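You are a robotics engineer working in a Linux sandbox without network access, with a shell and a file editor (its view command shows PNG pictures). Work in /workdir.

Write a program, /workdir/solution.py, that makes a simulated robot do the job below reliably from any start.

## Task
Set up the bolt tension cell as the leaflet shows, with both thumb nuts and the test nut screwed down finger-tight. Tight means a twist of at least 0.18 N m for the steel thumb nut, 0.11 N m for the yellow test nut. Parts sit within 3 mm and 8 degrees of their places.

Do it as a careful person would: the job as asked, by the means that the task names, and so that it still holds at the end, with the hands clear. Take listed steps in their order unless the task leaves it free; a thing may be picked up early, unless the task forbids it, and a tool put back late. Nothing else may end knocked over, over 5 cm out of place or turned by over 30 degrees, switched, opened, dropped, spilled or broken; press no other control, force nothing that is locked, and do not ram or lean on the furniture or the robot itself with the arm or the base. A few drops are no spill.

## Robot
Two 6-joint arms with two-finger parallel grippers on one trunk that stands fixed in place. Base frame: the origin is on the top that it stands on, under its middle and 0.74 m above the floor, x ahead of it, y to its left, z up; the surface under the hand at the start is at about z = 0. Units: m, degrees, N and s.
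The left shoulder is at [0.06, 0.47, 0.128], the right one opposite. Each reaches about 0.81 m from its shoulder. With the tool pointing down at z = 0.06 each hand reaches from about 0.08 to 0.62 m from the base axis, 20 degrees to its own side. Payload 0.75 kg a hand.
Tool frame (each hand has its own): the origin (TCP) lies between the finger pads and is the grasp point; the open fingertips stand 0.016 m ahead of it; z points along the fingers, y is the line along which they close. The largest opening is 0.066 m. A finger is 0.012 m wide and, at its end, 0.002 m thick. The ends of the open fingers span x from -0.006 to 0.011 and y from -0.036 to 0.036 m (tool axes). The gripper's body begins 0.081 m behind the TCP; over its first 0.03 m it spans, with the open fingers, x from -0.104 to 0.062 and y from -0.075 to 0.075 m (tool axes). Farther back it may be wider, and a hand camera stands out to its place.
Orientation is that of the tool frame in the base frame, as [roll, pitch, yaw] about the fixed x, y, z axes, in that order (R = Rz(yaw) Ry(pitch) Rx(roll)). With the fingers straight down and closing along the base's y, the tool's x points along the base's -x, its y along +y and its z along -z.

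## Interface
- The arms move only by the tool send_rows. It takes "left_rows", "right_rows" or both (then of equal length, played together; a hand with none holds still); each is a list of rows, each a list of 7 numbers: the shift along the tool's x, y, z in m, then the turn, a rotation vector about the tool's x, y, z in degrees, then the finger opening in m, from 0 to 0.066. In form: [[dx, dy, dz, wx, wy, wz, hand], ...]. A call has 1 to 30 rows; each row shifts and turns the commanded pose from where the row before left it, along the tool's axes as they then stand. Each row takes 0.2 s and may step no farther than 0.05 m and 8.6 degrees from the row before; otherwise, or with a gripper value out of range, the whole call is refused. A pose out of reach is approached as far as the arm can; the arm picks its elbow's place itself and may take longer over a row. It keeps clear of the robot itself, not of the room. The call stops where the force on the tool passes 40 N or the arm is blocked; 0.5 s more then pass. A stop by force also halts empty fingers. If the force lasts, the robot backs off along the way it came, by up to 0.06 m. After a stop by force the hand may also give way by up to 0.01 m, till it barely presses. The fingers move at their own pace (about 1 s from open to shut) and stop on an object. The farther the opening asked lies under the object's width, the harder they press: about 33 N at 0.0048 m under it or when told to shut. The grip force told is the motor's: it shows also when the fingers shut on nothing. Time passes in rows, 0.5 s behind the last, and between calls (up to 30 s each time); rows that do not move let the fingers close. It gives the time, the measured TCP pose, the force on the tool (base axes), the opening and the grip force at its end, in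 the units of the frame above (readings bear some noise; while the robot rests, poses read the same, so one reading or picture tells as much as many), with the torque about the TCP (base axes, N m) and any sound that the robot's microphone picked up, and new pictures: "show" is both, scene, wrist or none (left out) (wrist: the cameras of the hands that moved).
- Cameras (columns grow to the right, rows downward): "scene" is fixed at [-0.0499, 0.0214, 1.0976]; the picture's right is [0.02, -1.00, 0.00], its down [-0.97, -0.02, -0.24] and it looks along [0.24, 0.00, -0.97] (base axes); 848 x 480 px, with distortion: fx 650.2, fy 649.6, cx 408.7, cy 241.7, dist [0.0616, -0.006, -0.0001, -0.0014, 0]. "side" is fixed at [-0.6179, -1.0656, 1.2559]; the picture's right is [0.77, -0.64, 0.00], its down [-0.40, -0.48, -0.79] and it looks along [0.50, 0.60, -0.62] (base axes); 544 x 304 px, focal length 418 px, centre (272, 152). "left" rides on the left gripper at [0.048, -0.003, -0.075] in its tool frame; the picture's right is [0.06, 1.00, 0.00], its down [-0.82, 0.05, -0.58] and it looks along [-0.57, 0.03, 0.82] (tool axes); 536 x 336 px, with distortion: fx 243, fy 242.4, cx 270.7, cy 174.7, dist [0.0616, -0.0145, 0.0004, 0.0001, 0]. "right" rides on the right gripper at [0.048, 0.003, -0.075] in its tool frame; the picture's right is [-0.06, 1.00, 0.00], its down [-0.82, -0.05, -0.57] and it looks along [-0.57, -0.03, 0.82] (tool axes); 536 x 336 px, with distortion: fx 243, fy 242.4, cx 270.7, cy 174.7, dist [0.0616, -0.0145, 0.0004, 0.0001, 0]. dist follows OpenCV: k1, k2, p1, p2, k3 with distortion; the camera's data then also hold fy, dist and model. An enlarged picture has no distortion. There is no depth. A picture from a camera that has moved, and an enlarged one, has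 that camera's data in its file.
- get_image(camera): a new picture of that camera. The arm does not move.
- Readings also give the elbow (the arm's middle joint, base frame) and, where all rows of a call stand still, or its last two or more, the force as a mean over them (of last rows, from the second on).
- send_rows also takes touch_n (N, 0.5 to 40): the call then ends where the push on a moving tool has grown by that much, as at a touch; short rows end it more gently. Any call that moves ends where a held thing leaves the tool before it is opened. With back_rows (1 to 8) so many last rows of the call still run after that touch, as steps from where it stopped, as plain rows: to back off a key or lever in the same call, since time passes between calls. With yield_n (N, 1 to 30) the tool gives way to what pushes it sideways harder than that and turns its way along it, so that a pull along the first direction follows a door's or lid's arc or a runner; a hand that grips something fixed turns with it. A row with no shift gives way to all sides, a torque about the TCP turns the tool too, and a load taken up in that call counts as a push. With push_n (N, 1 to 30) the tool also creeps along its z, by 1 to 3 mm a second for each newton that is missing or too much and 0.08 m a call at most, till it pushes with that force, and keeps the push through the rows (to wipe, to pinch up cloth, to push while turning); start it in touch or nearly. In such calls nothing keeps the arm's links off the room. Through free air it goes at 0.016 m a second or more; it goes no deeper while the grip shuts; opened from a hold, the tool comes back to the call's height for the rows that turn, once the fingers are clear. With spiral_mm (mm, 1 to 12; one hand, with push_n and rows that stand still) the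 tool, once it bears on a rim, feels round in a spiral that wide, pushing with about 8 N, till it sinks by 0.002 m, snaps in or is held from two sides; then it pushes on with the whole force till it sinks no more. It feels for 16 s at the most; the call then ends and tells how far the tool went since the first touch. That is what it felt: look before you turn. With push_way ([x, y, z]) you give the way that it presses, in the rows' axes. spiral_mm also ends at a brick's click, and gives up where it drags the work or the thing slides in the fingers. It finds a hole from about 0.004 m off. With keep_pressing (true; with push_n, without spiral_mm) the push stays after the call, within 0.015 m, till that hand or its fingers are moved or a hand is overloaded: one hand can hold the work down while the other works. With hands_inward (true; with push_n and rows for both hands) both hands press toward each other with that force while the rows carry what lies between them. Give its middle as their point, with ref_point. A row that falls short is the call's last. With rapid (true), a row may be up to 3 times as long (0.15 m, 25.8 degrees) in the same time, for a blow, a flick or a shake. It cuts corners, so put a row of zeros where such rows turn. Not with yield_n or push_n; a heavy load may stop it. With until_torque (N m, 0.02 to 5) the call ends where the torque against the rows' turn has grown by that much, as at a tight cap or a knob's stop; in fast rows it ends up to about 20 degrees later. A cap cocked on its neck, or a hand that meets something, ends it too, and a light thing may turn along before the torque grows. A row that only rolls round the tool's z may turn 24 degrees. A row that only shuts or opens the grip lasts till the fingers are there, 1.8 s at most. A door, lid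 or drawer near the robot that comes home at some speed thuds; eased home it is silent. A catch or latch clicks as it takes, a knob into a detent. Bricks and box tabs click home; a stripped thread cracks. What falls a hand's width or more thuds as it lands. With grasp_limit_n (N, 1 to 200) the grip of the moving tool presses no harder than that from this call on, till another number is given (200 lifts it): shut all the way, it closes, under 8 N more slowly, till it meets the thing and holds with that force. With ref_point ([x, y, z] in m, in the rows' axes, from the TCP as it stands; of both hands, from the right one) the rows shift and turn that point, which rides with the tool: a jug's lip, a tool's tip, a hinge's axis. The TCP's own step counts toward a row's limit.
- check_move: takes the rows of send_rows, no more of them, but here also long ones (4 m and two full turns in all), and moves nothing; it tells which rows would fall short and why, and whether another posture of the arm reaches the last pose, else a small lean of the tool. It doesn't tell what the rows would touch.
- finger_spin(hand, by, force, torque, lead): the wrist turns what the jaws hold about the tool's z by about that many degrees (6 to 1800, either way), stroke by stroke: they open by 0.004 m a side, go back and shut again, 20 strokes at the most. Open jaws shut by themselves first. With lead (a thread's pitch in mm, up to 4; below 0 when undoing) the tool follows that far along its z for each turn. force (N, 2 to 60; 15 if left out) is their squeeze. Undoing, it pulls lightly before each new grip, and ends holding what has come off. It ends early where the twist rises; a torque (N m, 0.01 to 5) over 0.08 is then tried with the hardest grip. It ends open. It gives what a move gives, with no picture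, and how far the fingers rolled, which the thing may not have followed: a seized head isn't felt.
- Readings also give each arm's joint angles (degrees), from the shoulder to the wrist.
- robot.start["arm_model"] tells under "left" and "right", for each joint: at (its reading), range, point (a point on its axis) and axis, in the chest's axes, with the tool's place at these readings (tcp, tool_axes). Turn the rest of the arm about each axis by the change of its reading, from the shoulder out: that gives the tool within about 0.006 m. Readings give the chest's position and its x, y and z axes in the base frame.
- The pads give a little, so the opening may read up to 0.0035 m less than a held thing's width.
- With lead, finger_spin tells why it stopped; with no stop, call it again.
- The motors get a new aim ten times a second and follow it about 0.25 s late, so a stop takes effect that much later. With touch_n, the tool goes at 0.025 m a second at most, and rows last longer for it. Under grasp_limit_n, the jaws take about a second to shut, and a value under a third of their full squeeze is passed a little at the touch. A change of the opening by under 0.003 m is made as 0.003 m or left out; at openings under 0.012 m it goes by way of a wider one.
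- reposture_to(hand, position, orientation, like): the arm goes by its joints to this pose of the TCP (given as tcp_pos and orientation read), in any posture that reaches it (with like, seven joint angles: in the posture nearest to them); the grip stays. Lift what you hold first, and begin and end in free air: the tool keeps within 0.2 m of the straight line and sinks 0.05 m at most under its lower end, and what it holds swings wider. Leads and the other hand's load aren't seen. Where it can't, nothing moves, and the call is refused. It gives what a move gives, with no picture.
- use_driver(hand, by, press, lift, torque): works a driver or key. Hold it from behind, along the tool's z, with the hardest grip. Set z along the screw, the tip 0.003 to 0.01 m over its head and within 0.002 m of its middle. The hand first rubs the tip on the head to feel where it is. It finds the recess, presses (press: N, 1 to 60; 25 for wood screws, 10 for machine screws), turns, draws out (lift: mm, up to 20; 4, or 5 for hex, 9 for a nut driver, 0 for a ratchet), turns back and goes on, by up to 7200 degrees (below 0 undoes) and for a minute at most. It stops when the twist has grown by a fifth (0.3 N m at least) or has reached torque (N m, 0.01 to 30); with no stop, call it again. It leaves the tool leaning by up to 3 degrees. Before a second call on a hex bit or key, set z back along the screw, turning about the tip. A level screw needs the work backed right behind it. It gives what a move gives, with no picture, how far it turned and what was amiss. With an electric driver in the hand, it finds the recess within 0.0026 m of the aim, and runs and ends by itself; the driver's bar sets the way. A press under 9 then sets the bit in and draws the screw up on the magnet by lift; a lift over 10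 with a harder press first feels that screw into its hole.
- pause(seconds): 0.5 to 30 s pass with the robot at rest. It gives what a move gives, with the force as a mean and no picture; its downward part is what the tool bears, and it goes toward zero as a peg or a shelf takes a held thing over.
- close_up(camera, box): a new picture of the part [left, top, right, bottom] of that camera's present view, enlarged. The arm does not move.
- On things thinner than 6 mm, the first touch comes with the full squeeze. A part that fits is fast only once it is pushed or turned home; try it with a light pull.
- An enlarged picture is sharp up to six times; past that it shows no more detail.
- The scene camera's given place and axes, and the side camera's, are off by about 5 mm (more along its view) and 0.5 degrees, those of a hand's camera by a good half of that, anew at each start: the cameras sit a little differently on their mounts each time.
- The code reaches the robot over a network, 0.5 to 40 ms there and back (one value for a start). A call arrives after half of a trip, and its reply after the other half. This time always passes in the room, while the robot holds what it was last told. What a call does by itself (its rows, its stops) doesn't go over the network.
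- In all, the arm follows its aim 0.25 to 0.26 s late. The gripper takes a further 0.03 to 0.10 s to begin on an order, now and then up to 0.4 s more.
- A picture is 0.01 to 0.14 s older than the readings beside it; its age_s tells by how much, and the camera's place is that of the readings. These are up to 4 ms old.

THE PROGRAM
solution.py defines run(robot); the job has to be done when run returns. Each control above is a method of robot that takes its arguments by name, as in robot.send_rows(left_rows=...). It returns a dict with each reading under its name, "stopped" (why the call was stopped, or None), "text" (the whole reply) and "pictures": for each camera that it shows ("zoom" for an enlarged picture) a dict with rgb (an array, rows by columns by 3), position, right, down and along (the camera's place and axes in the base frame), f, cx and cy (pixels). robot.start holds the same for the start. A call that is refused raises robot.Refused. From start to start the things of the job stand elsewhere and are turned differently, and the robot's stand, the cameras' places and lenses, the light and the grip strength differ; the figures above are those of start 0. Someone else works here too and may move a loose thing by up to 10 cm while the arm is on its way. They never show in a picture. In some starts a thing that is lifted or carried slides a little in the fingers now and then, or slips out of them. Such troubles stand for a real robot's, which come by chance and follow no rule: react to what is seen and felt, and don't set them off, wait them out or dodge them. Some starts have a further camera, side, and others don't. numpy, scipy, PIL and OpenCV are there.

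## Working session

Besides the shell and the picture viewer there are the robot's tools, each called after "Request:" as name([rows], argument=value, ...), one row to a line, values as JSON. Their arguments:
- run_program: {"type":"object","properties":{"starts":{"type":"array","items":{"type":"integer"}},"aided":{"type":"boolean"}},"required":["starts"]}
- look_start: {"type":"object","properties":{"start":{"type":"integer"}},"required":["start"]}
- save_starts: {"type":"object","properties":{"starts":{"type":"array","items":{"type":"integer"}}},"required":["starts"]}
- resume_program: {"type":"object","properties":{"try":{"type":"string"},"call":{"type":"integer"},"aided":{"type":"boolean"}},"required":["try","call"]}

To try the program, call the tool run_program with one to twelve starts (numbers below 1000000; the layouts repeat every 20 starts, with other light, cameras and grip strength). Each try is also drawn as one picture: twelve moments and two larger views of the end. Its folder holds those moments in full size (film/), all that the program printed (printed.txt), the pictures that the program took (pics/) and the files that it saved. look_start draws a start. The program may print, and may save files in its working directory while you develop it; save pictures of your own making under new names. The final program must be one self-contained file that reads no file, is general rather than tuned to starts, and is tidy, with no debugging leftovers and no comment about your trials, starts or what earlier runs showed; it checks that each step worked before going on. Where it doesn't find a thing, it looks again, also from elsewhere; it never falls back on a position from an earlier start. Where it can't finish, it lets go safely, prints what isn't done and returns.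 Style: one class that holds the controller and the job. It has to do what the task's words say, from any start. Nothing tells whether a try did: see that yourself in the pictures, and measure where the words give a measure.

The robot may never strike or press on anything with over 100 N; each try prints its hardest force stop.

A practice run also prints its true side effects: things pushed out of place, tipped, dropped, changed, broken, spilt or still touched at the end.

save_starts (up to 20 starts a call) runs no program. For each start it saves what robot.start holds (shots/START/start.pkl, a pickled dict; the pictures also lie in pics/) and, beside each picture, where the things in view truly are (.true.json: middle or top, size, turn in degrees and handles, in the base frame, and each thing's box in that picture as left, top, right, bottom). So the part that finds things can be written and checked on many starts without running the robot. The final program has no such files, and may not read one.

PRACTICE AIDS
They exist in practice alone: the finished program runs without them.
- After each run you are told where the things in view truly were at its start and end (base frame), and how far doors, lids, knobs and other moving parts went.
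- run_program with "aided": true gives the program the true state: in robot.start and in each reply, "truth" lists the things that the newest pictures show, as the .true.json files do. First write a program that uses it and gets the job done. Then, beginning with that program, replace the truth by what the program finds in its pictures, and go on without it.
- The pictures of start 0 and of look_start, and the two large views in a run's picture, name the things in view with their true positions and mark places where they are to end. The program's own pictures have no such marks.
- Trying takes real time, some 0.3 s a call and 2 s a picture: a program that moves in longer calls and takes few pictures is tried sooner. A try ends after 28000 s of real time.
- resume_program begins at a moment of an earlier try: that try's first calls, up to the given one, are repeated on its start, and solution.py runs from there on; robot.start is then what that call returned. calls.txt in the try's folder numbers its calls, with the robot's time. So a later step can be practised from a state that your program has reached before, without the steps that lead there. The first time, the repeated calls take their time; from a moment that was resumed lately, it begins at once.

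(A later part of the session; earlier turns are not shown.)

View /workdir/tmp/a.png

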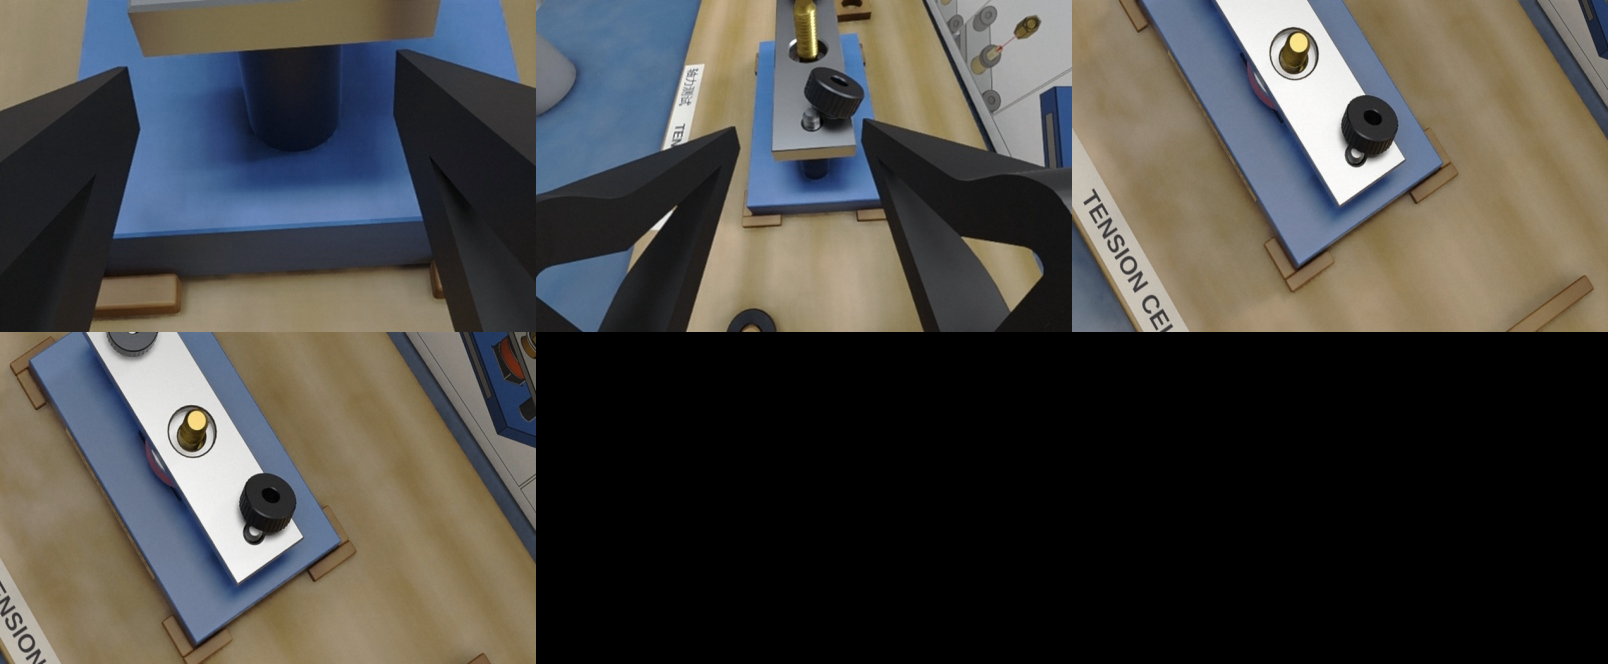

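```bash
cd /workdir; ls; wc -l src/*.py; cat dev/mk.sh; cat solution.py | head -30
```

```text
dev
pics
py
runs
shots
snap
solution.py
src
src_old1
src_old2
start0
tmp
  373 src/core.py
  179 src/finder.py
  934 src/job.py
  149 src/robot_model.py
  126 src/shapes.py
 1761 total
#!/bin/bash
# mk.sh module : dev solution.py running a frozen copy of src+dev
d=/workdir/snap/$(date +%m%d_%H%M%S); mkdir -p $d; cp /workdir/src/*.py /workdir/dev/*.py $d
cat > /workdir/solution.py <<F
import sys,os
os.environ['OMP_NUM_THREADS']='1'
sys.path[:0]=['$d']
def run(robot):
    import harness,$1
    $1.main(harness.Logger(robot))
F
import sys,os
os.environ['OMP_NUM_THREADS']='1'
sys.path[:0]=['/workdir/snap/1231_004719']
def run(robot):
    import harness,exp7
    exp7.main(harness.Logger(robot))
```

```bash
cd /workdir; cat src/core.py src/shapes.py
```

```text
from itertools import product
from types import SimpleNamespace as Record

import cv2
import numpy as np
from scipy.spatial.transform import Rotation

DEG = np.pi / 180
X, Y, Z = np.eye(3)


# ------------------------------------------------------------------ poses

def turn(vector):
    return cv2.Rodrigues(np.asarray(vector, float))[0]


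def turn_vector(R):
    return Rotation.from_matrix(R).as_rotvec()


def turn_onto(a, b):
    """The least turn that takes one unit vector to another."""
    axis = np.cross(a, b)
    return turn(axis * np.arctan2(np.linalg.norm(axis), a @ b) / (np.linalg.norm(axis) + 1e-12))


def frame(R=None, p=(0, 0, 0)):
    T = np.eye(4)
    T[:3, :3] = np.eye(3) if R is None else R
    T[:3, 3] = p
    return T


def shift(x=0.0, y=0.0, z=0.0):
    return frame(p=(x, y, z))


def spin(axis, degrees):
    return frame(turn(axis * degrees * DEG))


def inverse(T):
    return frame(T[:3, :3].T, -T[:3, :3].T @ T[:3, 3])


def apply(T, points):
    return np.asarray(points, float) @ T[:3, :3].T + T[:3, 3]


def nudge(twist, pivot):
    """The motion that shifts by twist[:3] and turns by twist[3:] about the pivot."""
    R = turn(twist[3:])
    return frame(R, pivot + twist[:3] - R @ pivot)


def difference(A, B):
    """The twist, about B's origin, that takes B to A."""
    return np.r_[A[:3, 3] - B[:3, 3], turn_vector(A[:3, :3] @ B[:3, :3].T)]


def unit(v):
    return v / np.linalg.norm(v, axis=-1, keepdims=True)


def spread(x=0.0, y=0.0, z=0.0, rx=0.0, ry=0.0, rz=0.0, axes=None):
    """Columns of the twists by which a pose may be off (mm and degrees)."""
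    sizes = np.array([x, y, z, rx * DEG, ry * DEG, rz * DEG])
    L = np.diag(sizes)[:, sizes > 0]
    return L if axes is None else np.kron(np.eye(2), axes[:3, :3]) @ L


# ------------------------------------------------------------------ shapes

def join(*pieces):
    return {k: [e for p in pieces for e in p.get(k, [])] for k in ('lines', 'circles', 'walls', 'solids')}


def shape(*pieces):
    """Edges to be seen in pictures, and solids that hide them and stand in the hand's way."""
    return Record(**join(*pieces))


def circles(*rings, at=(0, 0)):
    return {'circles': [(np.array([*at, z]), r) for r, z in rings]}


def wall(r, z0, z1, at=(0, 0)):
    return {'walls': [(np.array(at, float), r, z0, z1)]}


def rectangle(a, b):
    return np.array([[a, b], [-a, b], [-a, -b], [a, -b]]) / 2


def hexagon(across):
    angles = (np.arange(6) * 60 + 30) * DEG
    return across / np.sqrt(3) * np.c_[np.cos(angles), np.sin(angles)]


def loop(polygon, *heights):
    return {'lines': [(np.r_[a, z], np.r_[b, z]) for z in heights
                      for a, b in zip(polygon, np.roll(polygon, -1, 0))]}


def posts(polygon, z0, z1):
    return {'lines': [(np.r_[a, z0], np.r_[a, z1]) for a in polygon]}


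def solid(z0, z1, outer, *holes):
    """A slab between two heights; outlines are convex polygons or (radius, x, y)."""
    return {'solids': [(z0, z1, outer, holes)]}


def crossing(outline, origin, rays, t0, t1, grow):
    """Clips the ray intervals to an outline that is grown by a margin."""
    o, d = origin[:, :2], rays[:, :2]
    if isinstance(outline, tuple):
        o = o - outline[1:]
        a = (d * d).sum(1) + 1e-12
        middle = -(o * d).sum(1) / a
        half = np.sqrt(np.maximum(middle ** 2 - ((o * o).sum(1) - (outline[0] + grow) ** 2) / a, 0))
        return np.maximum(t0, middle - half), np.minimum(t1, middle + half)
    normals = unit((np.roll(outline, -1, 0) - outline) @ [[0, -1], [1, 0]])
    rate = d @ normals.T + 1e-12
    t = ((outline * normals).sum(1) + grow - o @ normals.T) / rate
    return (np.maximum(t0, np.where(rate < 0, t, -np.inf).max(1)),
            np.minimum(t1, np.where(rate > 0, t, np.inf).min(1)))


def hidden(body, points, eye, margin=0.12):
    """Which points a body hides from the eye."""
    back = inverse(body.T)
    origin = apply(back, points)
    rays = apply(back, eye) - origin
    length = np.linalg.norm(rays, axis=1)
    rays /= length[:, None]
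    inside = np.zeros(len(points))
    for z0, z1, outer, holes in body.shape.solids:
        ends = (np.array([[z0 + margin], [z1 - margin]]) - origin[:, 2]) / (rays[:, 2] + 1e-12)
        t0, t1 = crossing(outer, origin, rays, np.maximum(ends.min(0), 0), np.minimum(ends.max(0), length), -margin)
        inside += np.maximum(t1 - t0, 0)
        for hole in holes:
            h0, h1 = crossing(hole, origin, rays, t0, t1, margin)
            inside -= np.maximum(h1 - h0, 0)
    return inside > 0.02


def outline_points(body, view, spacing):
    """Points and tangents, in the body's frame, along its edges about `spacing` pixels apart."""
    eye = apply(inverse(body.T), view.T[:3, 3])
    lines = list(body.shape.lines)
    for at, r, z0, z1 in body.shape.walls:
        way = eye[:2] - at
        far = np.linalg.norm(way)
        if far > 1.2 * r:
            for side in (-1, 1):
                angle = np.arctan2(way[1], way[0]) + side * np.arccos(r / far)
                foot = at + r * np.array([np.cos(angle), np.sin(angle)])
                lines.append((np.r_[foot, z0], np.r_[foot, z1]))
    points, tangents = [], []
    for a, b in lines:
        way = unit(b - a)
        nearest = a + way * np.clip((eye - a) @ way, 0, np.linalg.norm(b - a)) - eye
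        seen = np.linalg.norm(np.cross(b - a, unit(nearest))) * view.f / np.linalg.norm(nearest)
        n = int(np.clip(seen / spacing, 1, 300))
        points.append(a + (np.arange(n)[:, None] + 0.5) / n * (b - a))
        tangents.append(np.tile(way, (n, 1)))
    for centre, r in body.shape.circles:
        n = int(np.clip(6 * r * view.f / np.linalg.norm(centre - eye) / spacing, 10, 160))
        angles = np.arange(n) * 2 * np.pi / n
        points.append(centre + r * np.c_[np.cos(angles), np.sin(angles), np.zeros(n)])
        tangents.append(np.c_[-np.sin(angles), np.cos(angles), np.zeros(n)])
    groups = np.repeat(np.arange(len(points)), [len(p) for p in points])
    return np.vstack(points), np.vstack(tangents), groups


# ------------------------------------------------------------------ pictures

def make_view(picture):
    """A picture without distortion, with its camera's given pose in mm."""
    axes = np.array([picture['right'], picture['down'], picture['along']], float).T
    u, _, vt = np.linalg.svd(axes)
    rgb = np.ascontiguousarray(picture['rgb'])
    centre = np.array([picture['cx'], picture['cy']], float) - 0.5
    if picture.get('dist') is not None:
        K = np.array([[picture['f'], 0, centre[0]], [0, picture.get('fy', picture['f']), centre[1]], [0, 0, 1]])
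        square = K.copy()
        square[1, 1] = picture['f']
        rgb = cv2.undistort(rgb, K, np.asarray(picture['dist'], float), None, square)
    return view_of(rgb, float(picture['f']), centre, frame(u @ vt, 1000 * np.asarray(picture['position'], float)))


def view_of(rgb, f, centre, T):
    return Record(rgb=rgb, f=f, centre=centre, size=np.array(rgb.shape[1::-1]), T=T, shadow=None, only=None, cache={})


def project(view, points):
    local = apply(inverse(view.T), points)
    return local[..., :2] / np.maximum(local[..., 2:], 1e-3) * view.f + view.centre


def back_project(view, pixels, height):
    """Where the rays through these pixels meet a level plane."""
    pixels = np.asarray(pixels, float)
    rays = np.concatenate([(pixels - view.centre) / view.f, np.ones_like(pixels[..., :1])], -1) @ view.T[:3, :3].T
    return view.T[:3, 3] + rays * (height - view.T[2, 3]) / rays[..., 2:]


def smoothed(view, sigma):
    if sigma not in view.cache:
        tone = 16 * np.sqrt(view.rgb.astype(np.float32) + 6)
        view.cache[sigma] = cv2.GaussianBlur(tone, (0, 0), sigma)
    return view.cache[sigma]


def edge_field(view, sigma):
    """Per pixel, the edge direction as a doubled angle, near length 1 on clear edges."""
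    if ('field', sigma) not in view.cache:
        image = smoothed(view, sigma)
        gx, gy = (cv2.Sobel(image, cv2.CV_32F, dx, 1 - dx, ksize=1) / 2 for dx in (1, 0))
        xx, yy, xy = (gx * gx).sum(2), (gy * gy).sum(2), (gx * gy).sum(2)
        floor = max((5.0 / sigma) ** 2, 6 * np.median((xx + yy)[::4, ::4]))
        view.cache['field', sigma] = np.dstack([xx - yy, 2 * xy]) / (xx + yy + floor)[..., None]
    return view.cache['field', sigma]


def lookup(image, pixels):
    pixels = np.asarray(pixels, np.float32)
    return cv2.remap(image, pixels[..., 0], pixels[..., 1], cv2.INTER_LINEAR, borderMode=cv2.BORDER_REPLICATE)


def visible_edges(view, body, others=(), spacing=3.0, border=3):
    """The points of a body's edges that the view shows, with their pixels and image normals."""
    local, tangents, groups = outline_points(body, view, spacing)
    points = apply(body.T, local)
    pixels = project(view, points)
    along = project(view, points + 0.05 * tangents @ body.T[:3, :3].T) - pixels
    depth = (points - view.T[:3, 3]) @ view.T[:3, 2]
    keep = (depth > 20) & (pixels > border).all(1) & (pixels < view.size - 1 - border).all(1)
    keep &= np.linalg.norm(along, axis=1) * depth > 0.005 * view.f
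    keep &= view.only is None or view.only is body
    if view.shadow is not None:
        column, row = pixels[keep].astype(int).T
        beside = np.abs(apply(inverse(view.T @ view.hand), points[keep])[:, 1]) > view.between
        keep[keep] = ~(beside & (view.shadow[row, column] > 0))
    for other in [body] + [o for o in others if o is not body]:
        if keep.any():
            keep[keep] = ~hidden(other, points[keep], view.T[:3, 3])
    return Record(body=body, view=view, local=local[keep], pixels=pixels[keep], groups=groups[keep],
                  normals=unit(along[keep] @ [[0, 1], [-1, 0]]))


def doubled(normals):
    return np.c_[normals[:, 0] ** 2 - normals[:, 1] ** 2, 2 * normals[:, 0] * normals[:, 1]]


def support(edges, sigma=1.0):
    """Per edge point, how clearly the picture has an edge of that direction there (up to 1)."""
    if not len(edges.pixels):
        return np.zeros(0)
    return (lookup(edge_field(edges.view, sigma), edges.pixels[None])[0] * doubled(edges.normals)).sum(1)


def best_shifts(view, pixels, normals, reach, sigma, count=1):
    """The image shifts, within reach, at which edge points find the most support: (score, shift)."""
    field = edge_field(view, sigma)
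    reach = int(reach)
    low = np.floor(pixels.min(0)).astype(int) - 1
    size = np.ceil(pixels.max(0)).astype(int) + 2 - low
    template = np.zeros((size[1], size[0], 2), np.float32)
    column, row = (np.rint(pixels).astype(int) - low).T
    np.add.at(template, (row, column), doubled(normals) / len(pixels))
    corner = np.float32([[1, 0, reach - low[0]], [0, 1, reach - low[1]]])
    patch = cv2.warpAffine(field, corner, tuple(int(s) for s in size + 2 * reach), flags=cv2.INTER_NEAREST)
    scores = cv2.matchTemplate(patch, template, cv2.TM_CCORR)
    found = []
    for _ in range(count):
        _, score, _, at = cv2.minMaxLoc(scores)
        found.append((score, np.array(at, float) - reach))
        cv2.circle(scores, at, int(3 * sigma + 1), -1, -1)
    return found


def edge_candidates(edges, reach, sigma):
    """Along each normal, the offsets and strengths of the picture's edges."""
    step = max(0.5, sigma / 2)
    offsets = np.arange(-np.ceil(reach / step) - 2, np.ceil(reach / step) + 3) * step
    pixels = edges.pixels[:, None] + offsets[:, None] * edges.normals[:, None]
    side = edges.normals[:, None] @ [[0, 1], [-1, 0]] * sigma
    image = smoothed(edges.view, sigma)
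    before, middle, after = (lookup(image, pixels + k * side) for k in (-1, 0, 1))
    profile = (before + middle + after) / 3
    across = np.linalg.norm(profile[:, 2:] - profile[:, :-2], axis=2) / (2 * step)
    lengthwise = np.linalg.norm(after - before, axis=2)[:, 2:-2] / (2 * sigma)
    a, b, c = across[:, :-2], across[:, 1:-1], across[:, 2:]
    places = offsets[2:-2] + step * np.clip(0.5 * (a - c) / np.minimum(a - 2 * b + c, -1e-6), -0.5, 0.5)
    clear = np.maximum(b - 1.5 * lengthwise, 0) * sigma
    strength = np.where((b >= a) & (b > c), clear ** 2 / (clear ** 2 + 16) * (1 + clear / 20), 0)
    best = np.argsort(-strength, axis=1)[:, :5]
    return np.take_along_axis(places, best, 1), np.take_along_axis(strength, best, 1)


def fit(views, bodies, camera=None, windows=(6, 3, 1.5, 0.8), others=(), spacing=3.0):
    """Fits poses to the pictures' edges, from wide search windows (pixels) to narrow ones.

    Bodies with a `free` spread move, and so does the views' one camera if `camera` has one;
    each is drawn towards its `prior` pose. Returns the covariance of each one's twist.
    """
    movers = [b for b in [camera] + list(bodies) if b is not None and b.free is not None]
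    starts = np.cumsum([0] + [m.free.shape[1] for m in movers])
    spans = {id(m): slice(a, b) for m, a, b in zip(movers, starts, starts[1:])}
    mounts = [inverse(camera.T) @ v.T for v in views] if camera else None
    information = np.eye(starts[-1])
    for window in windows:
        sigma = 0.8 if window < 2 else 1.2 if window < 5 else 2.0
        found = [visible_edges(v, b, [*bodies, *others], spacing) for v in views for b in bodies]
        found = [e for e in found if len(e.pixels)]
        for e in found:
            e.places, e.strength = edge_candidates(e, 2.5 * window, sigma)
            e.share = 1 / np.sqrt(1 + np.bincount(e.groups)[e.groups] / 12)
        for width in window * np.array([1.0, 0.8, 0.65, 0.5]):
            information = np.eye(starts[-1])
            pull = np.concatenate([np.linalg.pinv(m.free) @ difference(m.prior, m.T) for m in movers])
            for e in found:
                points = apply(e.body.T, e.local)
                local = apply(inverse(e.view.T), points)
                flat = local[:, :2] / local[:, 2:]
                moved = ((flat * e.view.f + e.view.centre - e.pixels) * e.normals).sum(1)
                misses = e.places - moved[:, None]
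                belief = e.strength * np.exp(-0.5 * (misses / width) ** 2)
                total = belief.sum(1)
                miss = (belief * misses).sum(1) / (total + 1e-9)
                weight = e.share * total / (total + 0.2) / (width + 0.3) ** 2
                slope = np.c_[e.normals, -(e.normals * flat).sum(1)] * e.view.f / local[:, 2:] @ e.view.T[:3, :3].T
                J = np.zeros((len(points), starts[-1]))
                for mover, sign in ((e.body, 1), (camera, -1)):
                    if id(mover) in spans:
                        J[:, spans[id(mover)]] = sign * np.c_[slope, np.cross(points - mover.T[:3, 3], slope)] @ mover.free
                information += J.T @ (J * weight[:, None])
                pull += J.T @ (weight * miss)
            step = np.linalg.solve(information, pull)
            for m in movers:
                m.T = nudge(m.free @ step[spans[id(m)]], m.T[:3, 3]) @ m.T
            if camera:
                for view, mount in zip(views, mounts):
                    view.T = camera.T @ mount
    covariance = np.linalg.inv(information)
    for m in movers:
        m.covariance = m.free @ covariance[spans[id(m)], spans[id(m)]] @ m.free.T


def body_of(form, T, free=None, prior=None):
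    return Record(shape=form, T=T.copy(), free=free, prior=T.copy() if prior is None else prior.copy())


def agreement(views, bodies, others=()):
    """The mean support of the bodies' edges and the number of points it rests on."""
    values = np.concatenate([support(visible_edges(v, b, [*bodies, *others])) for v in views for b in bodies])
    return (float(values.mean()) if len(values) > 15 else 0.0), len(values)


def best_fit(views, form, guesses, free, others=()):
    """The body fitted from whichever guess the first view bears out best, with its `match`."""
    trials = [body_of(form, T, free) for T in guesses]
    for trial in trials:
        fit(views[:1], [trial], None, (4, 2.5), others)
        match, count = agreement(views[:1], [trial], others)
        trial.score = (match - 0.25) * count ** 0.5
    best = max(trials, key=lambda t: t.score)
    fit(views, [best], None, (3, 1.8, 1.1, 0.8), others)
    best.match = agreement(views, [best], others)[0]
    return best
from core import *

# ------------------------------------------------------------------ the things of the job
# A part has its origin in its middle and its z along its bore or shank. The board and the base
# have theirs on the table, with x along the line of the studs.

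BOARD_TOP, POCKET_FLOOR, BASE_TOP, STUD_TOP, BOLT_TOP, STUD = 12.0, 24.0, 34.0, 88.8, 107.6, 55.0


def tube(outer, bore, z0, z1, bevel, bore_bevel):
    rims = ((outer - bevel, 0), (outer, bevel), (bore + bore_bevel, 0), (bore, bore_bevel))
    waist = max(bevel, bore_bevel)
    return join(circles(*[rim for r, down in rims for rim in ((r, z0 + down), (r, z1 - down))]),
                wall(outer, z0 + bevel, z1 - bevel), solid(z0, z1, (outer - bevel, 0, 0), (bore + bore_bevel, 0, 0)),
                solid(z0 + waist, z1 - waist, (outer, 0, 0), (bore, 0, 0)))


def prism(outline, z0, z1, bevel, *holes):
    """A bevelled slab; `outline(inset)` gives its polygon."""
    return join(loop(outline(bevel), z0, z1), loop(outline(0), z0 + bevel, z1 - bevel),
                posts(outline(0), z0 + bevel, z1 - bevel), solid(z0, z1, outline(bevel), *holes),
                solid(z0 + bevel, z1 - bevel, outline(0), *holes))


def box(a, b):
    return lambda inset: rectangle(a - 2 * inset, b - 2 * inset)


def nut(across):
    return lambda inset: hexagon(across - 2 * inset)


def pin(r, z0, z1, tip_r, tip_length, at=(0, 0)):
    return join(circles((tip_r, z1), (r, z1 - tip_length), at=at), wall(r, z0, z1 - tip_length, at),
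                solid(z0, z1 - tip_length, (r, *at)), solid(z0, z1, (tip_r, *at)))


def block(a, b, x, y, top):
    return solid(BOARD_TOP, top, rectangle(a, b) + (x, y))


BOARD = shape(loop(rectangle(800, 260), BOARD_TOP), solid(0, BOARD_TOP, rectangle(800, 260)),
              loop(rectangle(170, 20) + (0, -117), BOARD_TOP),
              loop(rectangle(36, 36) + (-150, 50), 20), circles((11.5, 20), at=(-150, 50)), block(36, 36, -150, 50, 20),
              block(8, 50, 165, 55, 20), block(8, 50, 235, 55, 20),
              *[block(27, 27, x, y, 20) for x in (-74.5, 74.5) for y in (-39.5, 39.5)],
              *[pin(4, BOARD_TOP, 26, 3.2, 0.8, (x, -40)) for x in (-230, 230)],
              solid(BOARD_TOP, 21, (9, 150, -40)), solid(BOARD_TOP, 27, (5.5, 150, -40)))
BASE = shape(loop(rectangle(159.1, 89.1), BASE_TOP), loop(rectangle(160, 90), BASE_TOP - 0.7),
             loop(rectangle(39.6, 31.6), BASE_TOP), loop(rectangle(36.8, 28.8), BASE_TOP - 1.5, POCKET_FLOOR),
             solid(BOARD_TOP, BASE_TOP - 1.5, rectangle(160, 90), rectangle(36.8, 28.8)),
             solid(BOARD_TOP, BASE_TOP - 0.7, rectangle(160, 90), rectangle(38.4, 30.4)),
             solid(BOARD_TOP, BASE_TOP, rectangle(159.1, 89.1), rectangle(39.6, 31.6)),
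             *[pin(3.97, BASE_TOP, STUD_TOP, 2.63, 2.2, (x, 0)) for x in (-STUD, STUD)])
FITTINGS = shape({'solids': BOARD.solids[1:]})
TABLE = shape(solid(-30, 0, rectangle(3000, 3000)))
LEAFLET = shape(loop(rectangle(420, 305) + (0, 152.5), 0), solid(-30, -0.1, rectangle(420, 305) + (0, 152.5)))
LEAFLET_ON_BOARD = shift(y=139, z=1) @ spin(X, 59)


def part_kind(name, form, mass, grips, depth, step=15, flips=True, warm=False, sides=((0, 90),)):
    """`grips` are (turn, width) across it, `depth` is how far the fingertips go below its top, `step`
    the turn after which it looks the same, `flips` whether either end may be up, `warm` whether it is
    yellow or orange, and `sides` the (turn, tip) after which it lies on its side."""
    hull = np.array([(*p, z) for z0, z1, outer, holes in form.solids for z in (z0, z1)
                     for outline in (outer, *holes) for p in points_along(outline)])
    faces = [(np.eye(4), range(0, step, 15 if step == 15 else 6))]
    faces += [(spin(Y, tip) @ spin(Z, turned), range(0, 180 if flips else 360, 10)) for turned, tip in sides]
    faces += [(spin(Y, 180), faces[0][1])] * (not flips and name != 'bolt')
    return Record(name=name, shape=form, hull=hull, height=float(np.ptp(hull[:, 2])), radius=np.linalg.norm(hull, axis=1).max(),
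                  lever=np.abs(hull[:, :2]).max() if step > 15 else 3, mass=mass, grips=grips, depth=depth, step=step,
                  flips=flips, warm=warm, faces=faces)


def points_along(outline):
    if isinstance(outline, tuple):
        angles = np.arange(16) * np.pi / 8
        return outline[0] * np.c_[np.cos(angles), np.sin(angles)] + outline[1:]
    return np.vstack([np.linspace(a, b, 1 + int(np.linalg.norm(b - a) / 5), endpoint=False)
                      for a, b in zip(outline, np.roll(outline, -1, 0))])


def all_round(width, step=15, first=0):
    return [(yaw, width) for yaw in range(first, 360, step)]


HOLDER = part_kind('holder', shape(prism(box(36, 28), -12, 12, 0.55, hexagon(21)), loop(hexagon(21), 12),
                                   loop(hexagon(18.8), 10.7), solid(-12, 4, rectangle(30, 26))),
                   0.17, all_round(28, 180) + all_round(36, 180, 90), 8.5, 180, False, sides=((0, 90), (90, 90)))
BOLT = part_kind('bolt', shape(prism(nut(18), -33.8, -26.2, 0.7), pin(5.85, -26.2, 33.8, 4.3, 2.4), circles((5.85, -26.2))),
                 0.07, all_round(12), 36, 60, False, True, ((0, 93),))
RING = part_kind('ring', shape(tube(22, 6.6, -11, 11, 0.7, 0.95),
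                               circles((13, 11.1), (19.95, 11.1), (22.05, 7.8), (22.05, -7.8))),
                 0.23, all_round(43.4), 14, warm=True)
SLEEVE = part_kind('sleeve', shape(tube(8.98, 4.55, -18.5, 18.5, 0.6, 0.85)), 0.05, all_round(18), 16)
PLATE = part_kind('plate', shape(prism(box(140, 40), -5, 5, 0.45, (12.3, 0, 0), (5.3, STUD, 0), (5.3, -STUD, 0)),
                                 circles((12.3, 5), (11.5, 4)),
                                 *[circles((5.3, 5), (4.45, 4), at=(x, 0)) for x in (-STUD, STUD)]),
                  0.4, all_round(40, 180), 8, 180, sides=())
THUMB_NUT = part_kind('thumb nut', shape(tube(13.05, 4.22, -3.5, 7.55, 0.6, 0.38), tube(7.5, 4.22, -7.55, -3.5, 0.4, 0.38)),
                      0.04, all_round(26), 10, flips=False)
BUSH = part_kind('bush', shape(tube(11.12, 6.6, -12, 12, 0.6, 1.0)), 0.05, all_round(22), 8, warm=True)
WASHER = part_kind('washer', shape(tube(13.95, 6.6, -2, 2, 0.4, 0.45)), 0.01, all_round(27.4), 6.5, sides=())
TEST_NUT = part_kind('test nut', shape(prism(nut(18), -5.4, 5.4, 0.55, (6.95, 0, 0)), solid(-4.5, 4.5, hexagon(17), (5.33, 0, 0)),
                                       circles((6.95, 5.4), (6.95, -5.4), (5.33, 4.5), (5.33, -4.5))),
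                     0.02, all_round(18, 60, 30) + all_round(20.8, 60), 8, 60, warm=True)


def step_for(kind, entry, seat, x=0.0, guide=None, lead=0.0, tight=0.0):
    """`entry` and `seat` are the heights of the part's underside where it first meets the cell and where it
    ends, `x` its place along the studs' line, `guide` the kind of part that it goes in or on, if not the
    base. A nut has its thread's `lead` in mm and is `tight` at that many N m."""
    return Record(kind=kind, entry=entry + kind.height / 2, seat=seat + kind.height / 2, x=x, guide=guide,
                  lead=lead, tight=tight, done=False)


def leaflet_steps():
    return [step_for(HOLDER, BASE_TOP, POCKET_FLOOR),
            step_for(BOLT, 48.0, 40.0, guide=HOLDER),
            step_for(RING, BOLT_TOP, 48.0, guide=BOLT),
            *[step_for(SLEEVE, STUD_TOP, BASE_TOP, x) for x in (-STUD, STUD)],
            step_for(PLATE, STUD_TOP, 71.0),
            *[step_for(THUMB_NUT, STUD_TOP, 81.0, x, lead=1.25, tight=0.18) for x in (-STUD, STUD)],
            step_for(BUSH, BOLT_TOP, 70.0, guide=BOLT),
            step_for(WASHER, BOLT_TOP, 94.0, guide=BOLT),
            step_for(TEST_NUT, BOLT_TOP, 98.0, guide=BOLT, lead=1.75, tight=0.11)]
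```

```bash
cd /workdir; cat src/robot_model.py src/finder.py
```

```text
from core import *

# ------------------------------------------------------------------ the arms

SHOULDERS = {'left': np.array([60.0, 470, 128]), 'right': np.array([60.0, -470, 128])}
JOINT_AXES = (Z, Y, Y, Z, Y, Z)
LINKS = np.array([[0, 0, 0], [59.5, 0, 300], [0, 0, 300], [0, 0, 0], [0, 0, 0], [0, 0, 200]])
JOINT_LOW = np.array([-170, -100, 24, -170, 12, -170]) * DEG
JOINT_HIGH = np.array([170, 66, 168, 170, 122, 170]) * DEG
DOWN = frame(np.diag([-1.0, 1, -1]))
WIDEST = 66.0

JOINT_SCATTER = 0.1 * DEG
JOINT_CHOICES = np.array(list(np.ndindex(*[2] * 6))[1:])

# Sizes of the terms of error_terms; the last six change from posture to posture.
ERROR_SIZES = np.r_[[2.0] * 6, [0.8] * 5, 0.6, 0.6, 2, 2, 10, 10, 5, [0.6] * 3, [0.25] * 3]
# How much they seem to change when the board has been pushed.
BOARD_PUSHED = np.r_[1.0, [0] * 14, 7, 7, [0] * 7]

# Corners of a finger's outline as the hand camera sees it; y counts outward from the pad.
FINGER = np.array([[12.3, 11.42, -6.47], [8.45, 0.06, 15.33], [-1.69, -0.13, 14.75], [-23.67, 6.1, -45.31]])
FINGER_SHADOW = np.array([[14.8, 400, -20.7], [14.8, 18.8, -20.7], *FINGER[1:3], [-33, 8.6, -70], [-33, 400, -70]])

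# Points over the gripper's body, its camera and the wrist.
HAND_BODY = np.array([*product(np.linspace(-104, 62, 12), np.linspace(-75, 75, 11), (-81, -111)),
                      *product((38, 52, 68), (-22, 0, 22), (-64, -90)),
                      *product((-55, 0, 55), (-55, 0, 55), (-150, -195, -240))])


def chain(side, q):
    """The tool's pose at these joint angles, and a point on each joint's axis and its direction."""
    R, p = np.eye(3), SHOULDERS[side]
    points, axes = [], []
    for angle, axis, link in zip(q, JOINT_AXES, LINKS):
        points.append(p)
        axes.append(R @ axis)
        R = R @ turn(axis * angle)
        p = p + R @ link
    return frame(R, p), points, axes


def joints_for(side, poses):
    """The joint angles for one pose or many; the elbow is straight for those out of reach."""
    poses = np.asarray(poses)
    wrist = poses[..., :3, 3] - poses[..., :3, 2] * LINKS[5, 2] - SHOULDERS[side]
    upper, fore, crank = np.linalg.norm(LINKS[1]), LINKS[2, 2], np.arctan2(LINKS[1, 0], LINKS[1, 2])
    bend = np.arccos(np.clip(((wrist ** 2).sum(-1) - upper ** 2 - fore ** 2) / (2 * upper * fore), -1, 1))
    swing = np.arctan2(wrist[..., 1], wrist[..., 0])
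    lean = (np.arctan2(np.hypot(wrist[..., 0], wrist[..., 1]), wrist[..., 2])
            - np.arctan2(fore * np.sin(bend), upper + fore * np.cos(bend)))
    forearm = Rotation.from_euler('ZY', np.stack([swing, lean + bend], -1).reshape(-1, 2)).as_matrix()
    M = (forearm.transpose(0, 2, 1) @ poses[..., :3, :3].reshape(-1, 3, 3)).reshape(poses.shape[:-2] + (3, 3))
    return np.stack([swing, lean - crank, bend + crank, np.arctan2(M[..., 1, 2], M[..., 0, 2]),
                     np.arccos(np.clip(M[..., 2, 2], -1, 1)), np.arctan2(M[..., 2, 1], -M[..., 2, 0])], -1)


def joint_room(q):
    """Degrees left to the nearest joint limit."""
    return np.minimum(q - JOINT_LOW, JOINT_HIGH - q).min(-1) / DEG


def joint_lag(side, q, load):
    """How far each joint's command has to lead it while it turns backward and forward, with a load in kg."""
    T, points, axes = chain(side, q)
    elbow, tool = (np.cross(p - points[1], -Z) @ axes[1] / 300 for p in (points[2], T[:3, 3]))
    backward = [-0.16, -0.89 - 1.24 * elbow - (0.51 + 0.95 * load) * tool, -0.78 - 0.4 * load, -0.2, -0.27, -0.22]
    forward = [0.18, 0.3 - 0.29 * elbow - (0.24 + 0.3 * load) * tool, 0.1, 0.2, 0.24, 0.22]
    return np.array([backward, forward]) * DEG


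def error_terms(side, q):
    """Twists of the tool per unit of joint offset, sag, stand tilt, link length, stand shift and the rest."""
    T, points, axes = chain(side, q)
    tcp = T[:3, 3]

    def about(axis, point):
        return np.r_[np.cross(axis, tcp - point), axis] * DEG

    joints = [about(a, p) for a, p in zip(axes, points)]
    loads = ((1, points[2]), (1, points[3]), (2, points[3]), (3, tcp), (4, tcp))
    sags = [joints[j] * (np.cross(Z, load - points[j]) @ axes[j]) / 300 for j, load in loads]
    lengths = [np.r_[unit(points[j + 1] - points[j]), 0, 0, 0] for j in (1, 2)]
    return np.array([*joints, *sags, about(X, points[0]), about(Y, points[0]), *lengths,
                     *np.eye(6)[:3], *np.eye(6)[:3], *(np.eye(6)[3:] * DEG)]).T


def both_fingers(points, opening):
    return [(np.asarray(points) + [0, opening / 2, 0]) * [1, side, 1] for side in (-1, 1)]


def hand_points(opening):
    """Points over the fingers and the rest of the hand, in the tool's frame."""
    finger = []
    for back in (0, 3, 6, 10, 15, 21, 28, 36, 45, 55, 66, 78, 90):
        xs = np.linspace(-2.5 - 0.37 * back, 9 + 0.18 * back, 3 + back // 12)
        ys = np.linspace(0.1 * max(back - 15, 0), 2 + 0.48 * back, 2 + back // 15)
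        finger += [(x, y, 15.6 - back) for x in xs for y in ys]
    return np.vstack(both_fingers(finger, opening) + [HAND_BODY])


def blend(A, B, share):
    return nudge(difference(B, A) * share, A[:3, 3]) @ A


def between(side, A, B, share):
    """A pose on the straight line from A to B, turned as the joints would turn it."""
    q0, q1 = joints_for(side, [A, B])
    return frame(chain(side, q0 + share * (q1 - q0))[0][:3, :3], A[:3, 3] + share * (B - A)[:3, 3])


def within_reach(side, pose):
    """The pose, leant towards or away from the shoulder as little as the arm needs to get there."""
    axis = unit(np.cross(pose[:3, 3] - SHOULDERS[side], Z))
    leant = np.array([nudge(np.r_[0, 0, 0, axis * a * DEG], pose[:3, 3]) @ pose for a in sorted(range(-30, 31, 3), key=abs)])
    return leant[np.argmax(np.minimum(joint_room(joints_for(side, leant)), 3))]


def arch(heights):
    """The indices of the corners of the lowest arch over these heights."""
    corners = [0]
    while corners[-1] < len(heights) - 1:
        k = corners[-1]
        slopes = (heights[k + 1:] - heights[k]) / np.arange(1, len(heights) - k)
        corners.append(len(heights) - 1 - int(np.argmax(slopes[::-1])))
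    return corners


def raised(T, height):
    return shift(z=height) @ T


def tilt(T):
    return float(np.arccos(np.clip(T[2, 2], -1, 1)) / DEG)


def outside(outline, points):
    """How far points lie outside an outline, seen along z."""
    if isinstance(outline, tuple):
        return np.hypot(points[..., 0] - outline[1], points[..., 1] - outline[2]) - outline[0]
    normals = unit((np.roll(outline, -1, 0) - outline) @ [[0, -1], [1, 0]])
    return (points[..., :2] @ normals.T - (outline * normals).sum(1)).max(-1)


def gap(body, points):
    """The distance of each point from a body's solids, holes left aside; below zero inside."""
    local = apply(inverse(body.T), points)
    return np.min([np.maximum(outside(outer, local), np.maximum(z0 - local[..., 2], local[..., 2] - z1))
                   for z0, z1, outer, _ in body.shape.solids], 0)
from core import *
from shapes import *
from robot_model import *

# ------------------------------------------------------------------ finding things in pictures


def crop_box(whole, focus, across):
    """The part of a view that shows about `across` mm, top to bottom, around a point."""
    share = np.clip(across * whole.f / np.linalg.norm(focus - whole.T[:3, 3]) / whole.size[1], 0.18, 1)
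    half = whole.size / 2 * share
    middle = np.clip(project(whole, focus), half, whole.size - half)
    return np.r_[middle - half, middle + half].tolist()


def from_above(view):
    """The table as if seen from far above, 2 mm to a pixel, with the point that each pixel shows."""
    eye = frame(np.array([[0, -1.0, 0], [-1, 0, 0], [0, 0, -1]]), (300, 0, 1e5))
    top = view_of(np.zeros((320, 680, 3)), 5e4, np.array([340.0, 160]), eye)
    top.points = back_project(top, np.dstack(np.meshgrid(*map(np.arange, top.size))), BOARD_TOP)
    pixels = project(view, top.points)
    top.rgb = lookup(view.rgb, pixels)
    top.seen = ((pixels > 0) & (pixels < view.size)).all(2)
    if view.shadow is not None:
        top.seen &= lookup(view.shadow, pixels) == 0
    return top


def reduced(view, scale):
    rgb = cv2.resize(view.rgb, None, fx=scale, fy=scale, interpolation=cv2.INTER_AREA)
    return view_of(rgb, view.f * scale, (view.centre + 0.5) * scale - 0.5, view.T)


def search_board(view):
    """The rough pose of the board with the base on it."""
    top, trials = from_above(view), []
    for yaw in np.arange(-120, -59, 1.0):
        T = shift(300) @ spin(Z, yaw)
        edges = [visible_edges(top, body_of(form, T)) for form in (BOARD, BASE)]
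        pixels, normals = np.vstack([e.pixels for e in edges]), np.vstack([e.normals for e in edges])
        score, (u, v) = best_shifts(top, pixels, normals, 120, 2.0)[0]
        trials.append((score, yaw, shift(-2 * v, -2 * u) @ T))
    return max(trials)[2]


def blobs(view, board, leaflet, before=None):
    """Points where something small stands out from its surroundings or from an earlier view, likeliest first."""
    top = from_above(view)
    tone = smoothed(top, 0.7)
    odd = np.linalg.norm(tone - cv2.medianBlur(np.clip(tone, 0, 255).astype(np.uint8), 41), axis=2)
    odd = np.minimum(odd, 70)
    if before is not None:
        odd += 3 * np.minimum(np.linalg.norm(tone - smoothed(from_above(before), 0.7), axis=2), 50)
    odd = cv2.GaussianBlur(odd * top.seen, (0, 0), 2.5) - 0.5 * cv2.GaussianBlur(odd * top.seen, (0, 0), 12)
    rows, columns = np.nonzero((odd == cv2.dilate(odd, np.ones((13, 13)))) & (odd > 5) & top.seen)
    points = top.points[rows, columns]
    rank = odd[rows, columns] / (1 + np.maximum(gap(board, points) - 40, 0) / (25 if before is None else 150))
    rank[hidden(leaflet, points + 25 * Z, view.T[:3, 3])] *= 0.15
    return points[np.argsort(-rank)]


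def covers(body, point, eye, margin=7):
    """Whether the line of sight to a point on the board passes through a body or close by."""
    return gap(body, point + np.outer(np.arange(-12, 110, 4), eye - point) / eye[2]).min() < margin


def resting_height(kind, T, ground):
    """How high a part's middle is when it is lowered in this pose till it touches something."""
    points = apply(T, kind.hull)
    floor = np.zeros(len(points))
    for body in ground:
        local = apply(inverse(body.T), points)
        for z0, z1, outer, holes in body.shape.solids:
            over = (outside(outer, local) < -1.5) & np.all([outside(h, local) > 1.5 for h in holes], 0)
            floor[over] = np.maximum(floor[over], (points[:, 2] + (z1 - local[:, 2]) * body.T[2, 2])[over])
    return T[2, 3] + (floor - points[:, 2]).max()


def at_rest(kind, T, eye, ground):
    """The pose moved along the line of sight to the lowest place where nothing is in its way."""
    def at(height):
        return frame(T[:3, :3], eye + (T[:3, 3] - eye) * (height - eye[2]) / (T[2, 3] - eye[2]))

    height = resting_height(kind, T, [])
    while height < 130 and resting_height(kind, at(height), ground) > height + 1:
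        height += 2
    return at(min(height + 1, resting_height(kind, at(height), ground)))


def ways_to_lie(kind, board, point, leaning):
    """Orientations that a part may have here: on any of its faces, tipped over the board's edge,
    or, if `leaning`, propped up on anything."""
    ways = [spin(Z, yaw) @ face for face, yaws in kind.faces for yaw in yaws]
    local = apply(inverse(board.T), point)
    edges = ((-X * np.sign(local[1]), abs(local[1]) - 130), (Y * np.sign(local[0]), abs(local[0]) - 400))
    axes = [board.T[:3, :3] @ axis for axis, beyond in edges if -10 < beyond < kind.radius + 10]
    ways += [spin(axis, lean) @ spin(Z, yaw) for axis in axes for lean in (15, 30) for yaw in kind.faces[0][1]]
    if leaning:
        ways += [spin(Z, way) @ spin(Y, lean) @ spin(Z, yaw - way) for way in range(0, 360, 30)
                 for lean in (15, 32, 50, 70) for yaw in kind.faces[0][1][::3]]
    return ways


def mute(view, bodies, sigma):
    """Takes the edges of known things out of a view's edge field."""
    mask = np.zeros(view.rgb.shape[:2], np.uint8)
    for body in bodies:
        column, row = np.rint(visible_edges(view, body, bodies, 1.0).pixels).astype(int).T
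        mask[row, column] = 1
    edge_field(view, sigma)[cv2.dilate(mask, np.ones((5, 5))) > 0] = 0


def warmth(view, points):
    """How yellow or orange the picture is within the outline of these points: a low and a high value."""
    mask = np.zeros(view.rgb.shape[:2], np.uint8)
    cv2.fillConvexPoly(mask, cv2.convexHull(np.clip(project(view, points), -3e4, 3e4).astype(np.int32)), 1)
    red, _, blue = view.rgb[mask > 0].astype(float).T
    return np.percentile((red - blue) / (red + blue + 10), [30, 70]) if len(red) else np.zeros(2)


def recognise(view, point, kinds, ground, wood, leaning=False):
    """The part that best explains the edges near a point, or None. `ground` starts with the board,
    and `wood` is the board's warmth."""
    eye = view.T[:3, 3]
    sharpness = view.f / np.linalg.norm(point - eye)
    coarse = reduced(view, min(1.5 / sharpness, 1))
    near = [b for b in ground if gap(b, point + 10 * Z) < 150]
    mute(coarse, near, 1.0)
    mute(view, near, 1.0)
    level = resting_height(WASHER, frame(p=point), near) + 10
    guesses = []
    for kind in kinds:
        found = []
        for way in ways_to_lie(kind, ground[0], point, leaning):
            body = body_of(kind.shape, frame(way[:3, :3], back_project(view, project(view, point), level)))
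            edges = visible_edges(coarse, body)
            if len(edges.pixels) > 12:
                score, move = best_shifts(coarse, edges.pixels, edges.normals, 1.5 * (8 + kind.radius), 1.0)[0]
                body.T[:3, 3] = back_project(coarse, project(coarse, body.T[:3, 3]) + move, level)
                found.append(((score - 0.15) * len(edges.pixels) ** 0.5, kind, body))
        found = sorted(found, key=lambda g: -g[0])[:5 if leaning else 3]
        guesses += [g for g in found if covers(g[2], point, eye, 9)]
    best = None
    for _, kind, body in sorted(guesses, key=lambda g: -g[0])[:10]:
        part = body_of(kind.shape, at_rest(kind, body.T, eye, near), spread(2, 2, 0, 6, 6, 8))
        low, high = warmth(view, apply(part.T, kind.hull)) - wood
        if high < 0.03 if kind.warm else low > -0.08:
            continue
        windows = sharpness * np.array([1.3, 0.8, 0.45, 0.3])
        fit([view], [part], None, windows, near)
        flat = body_of(kind.shape, at_rest(kind, levelled(kind, part.T), eye, near), spread(2, 2, 0, 0, 0, 8))
        fit([view], [flat], None, windows[1:], near)
        for trial, doubt in ((flat, 0.25), (part, 0.32)):
            trial.kind, trial.T = kind, at_rest(kind, trial.T, eye, near)
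            trial.match, count = agreement([view], [trial], near)
            trial.score = (trial.match - doubt) * (count / sharpness) ** 0.5
            if best is None or trial.score > best.score:
                best = trial
    return best


def levelled(kind, T):
    """The pose set flat on the face that is nearest to the ground."""
    up = T[2, :3]
    ups = [face[2, :3] for face, _ in kind.faces]
    options = [turn(Z * a * DEG) @ u for u in ups for a in range(0, 360, kind.step)]
    if kind.step <= 15:
        options = [np.r_[unit(up[:2] + 1e-9) * np.hypot(*u[:2]), u[2]] for u in ups]
    if kind.flips:
        options += [-u for u in options]
    flat = max(options, key=lambda u: u @ up)
    return T @ frame(turn_onto(flat, up))


def standard_pose(kind, T):
    """Of the poses that look the same, one with z up if it can be, and for a round part with y level."""
    if kind.flips and T[2, 2] < 0:
        T = T @ spin(X, 180)
    return T @ spin(Z, np.arctan2(T[2, 1], T[2, 0]) / DEG) if kind.step <= 15 and 8 < tilt(T) < 172 else T
```

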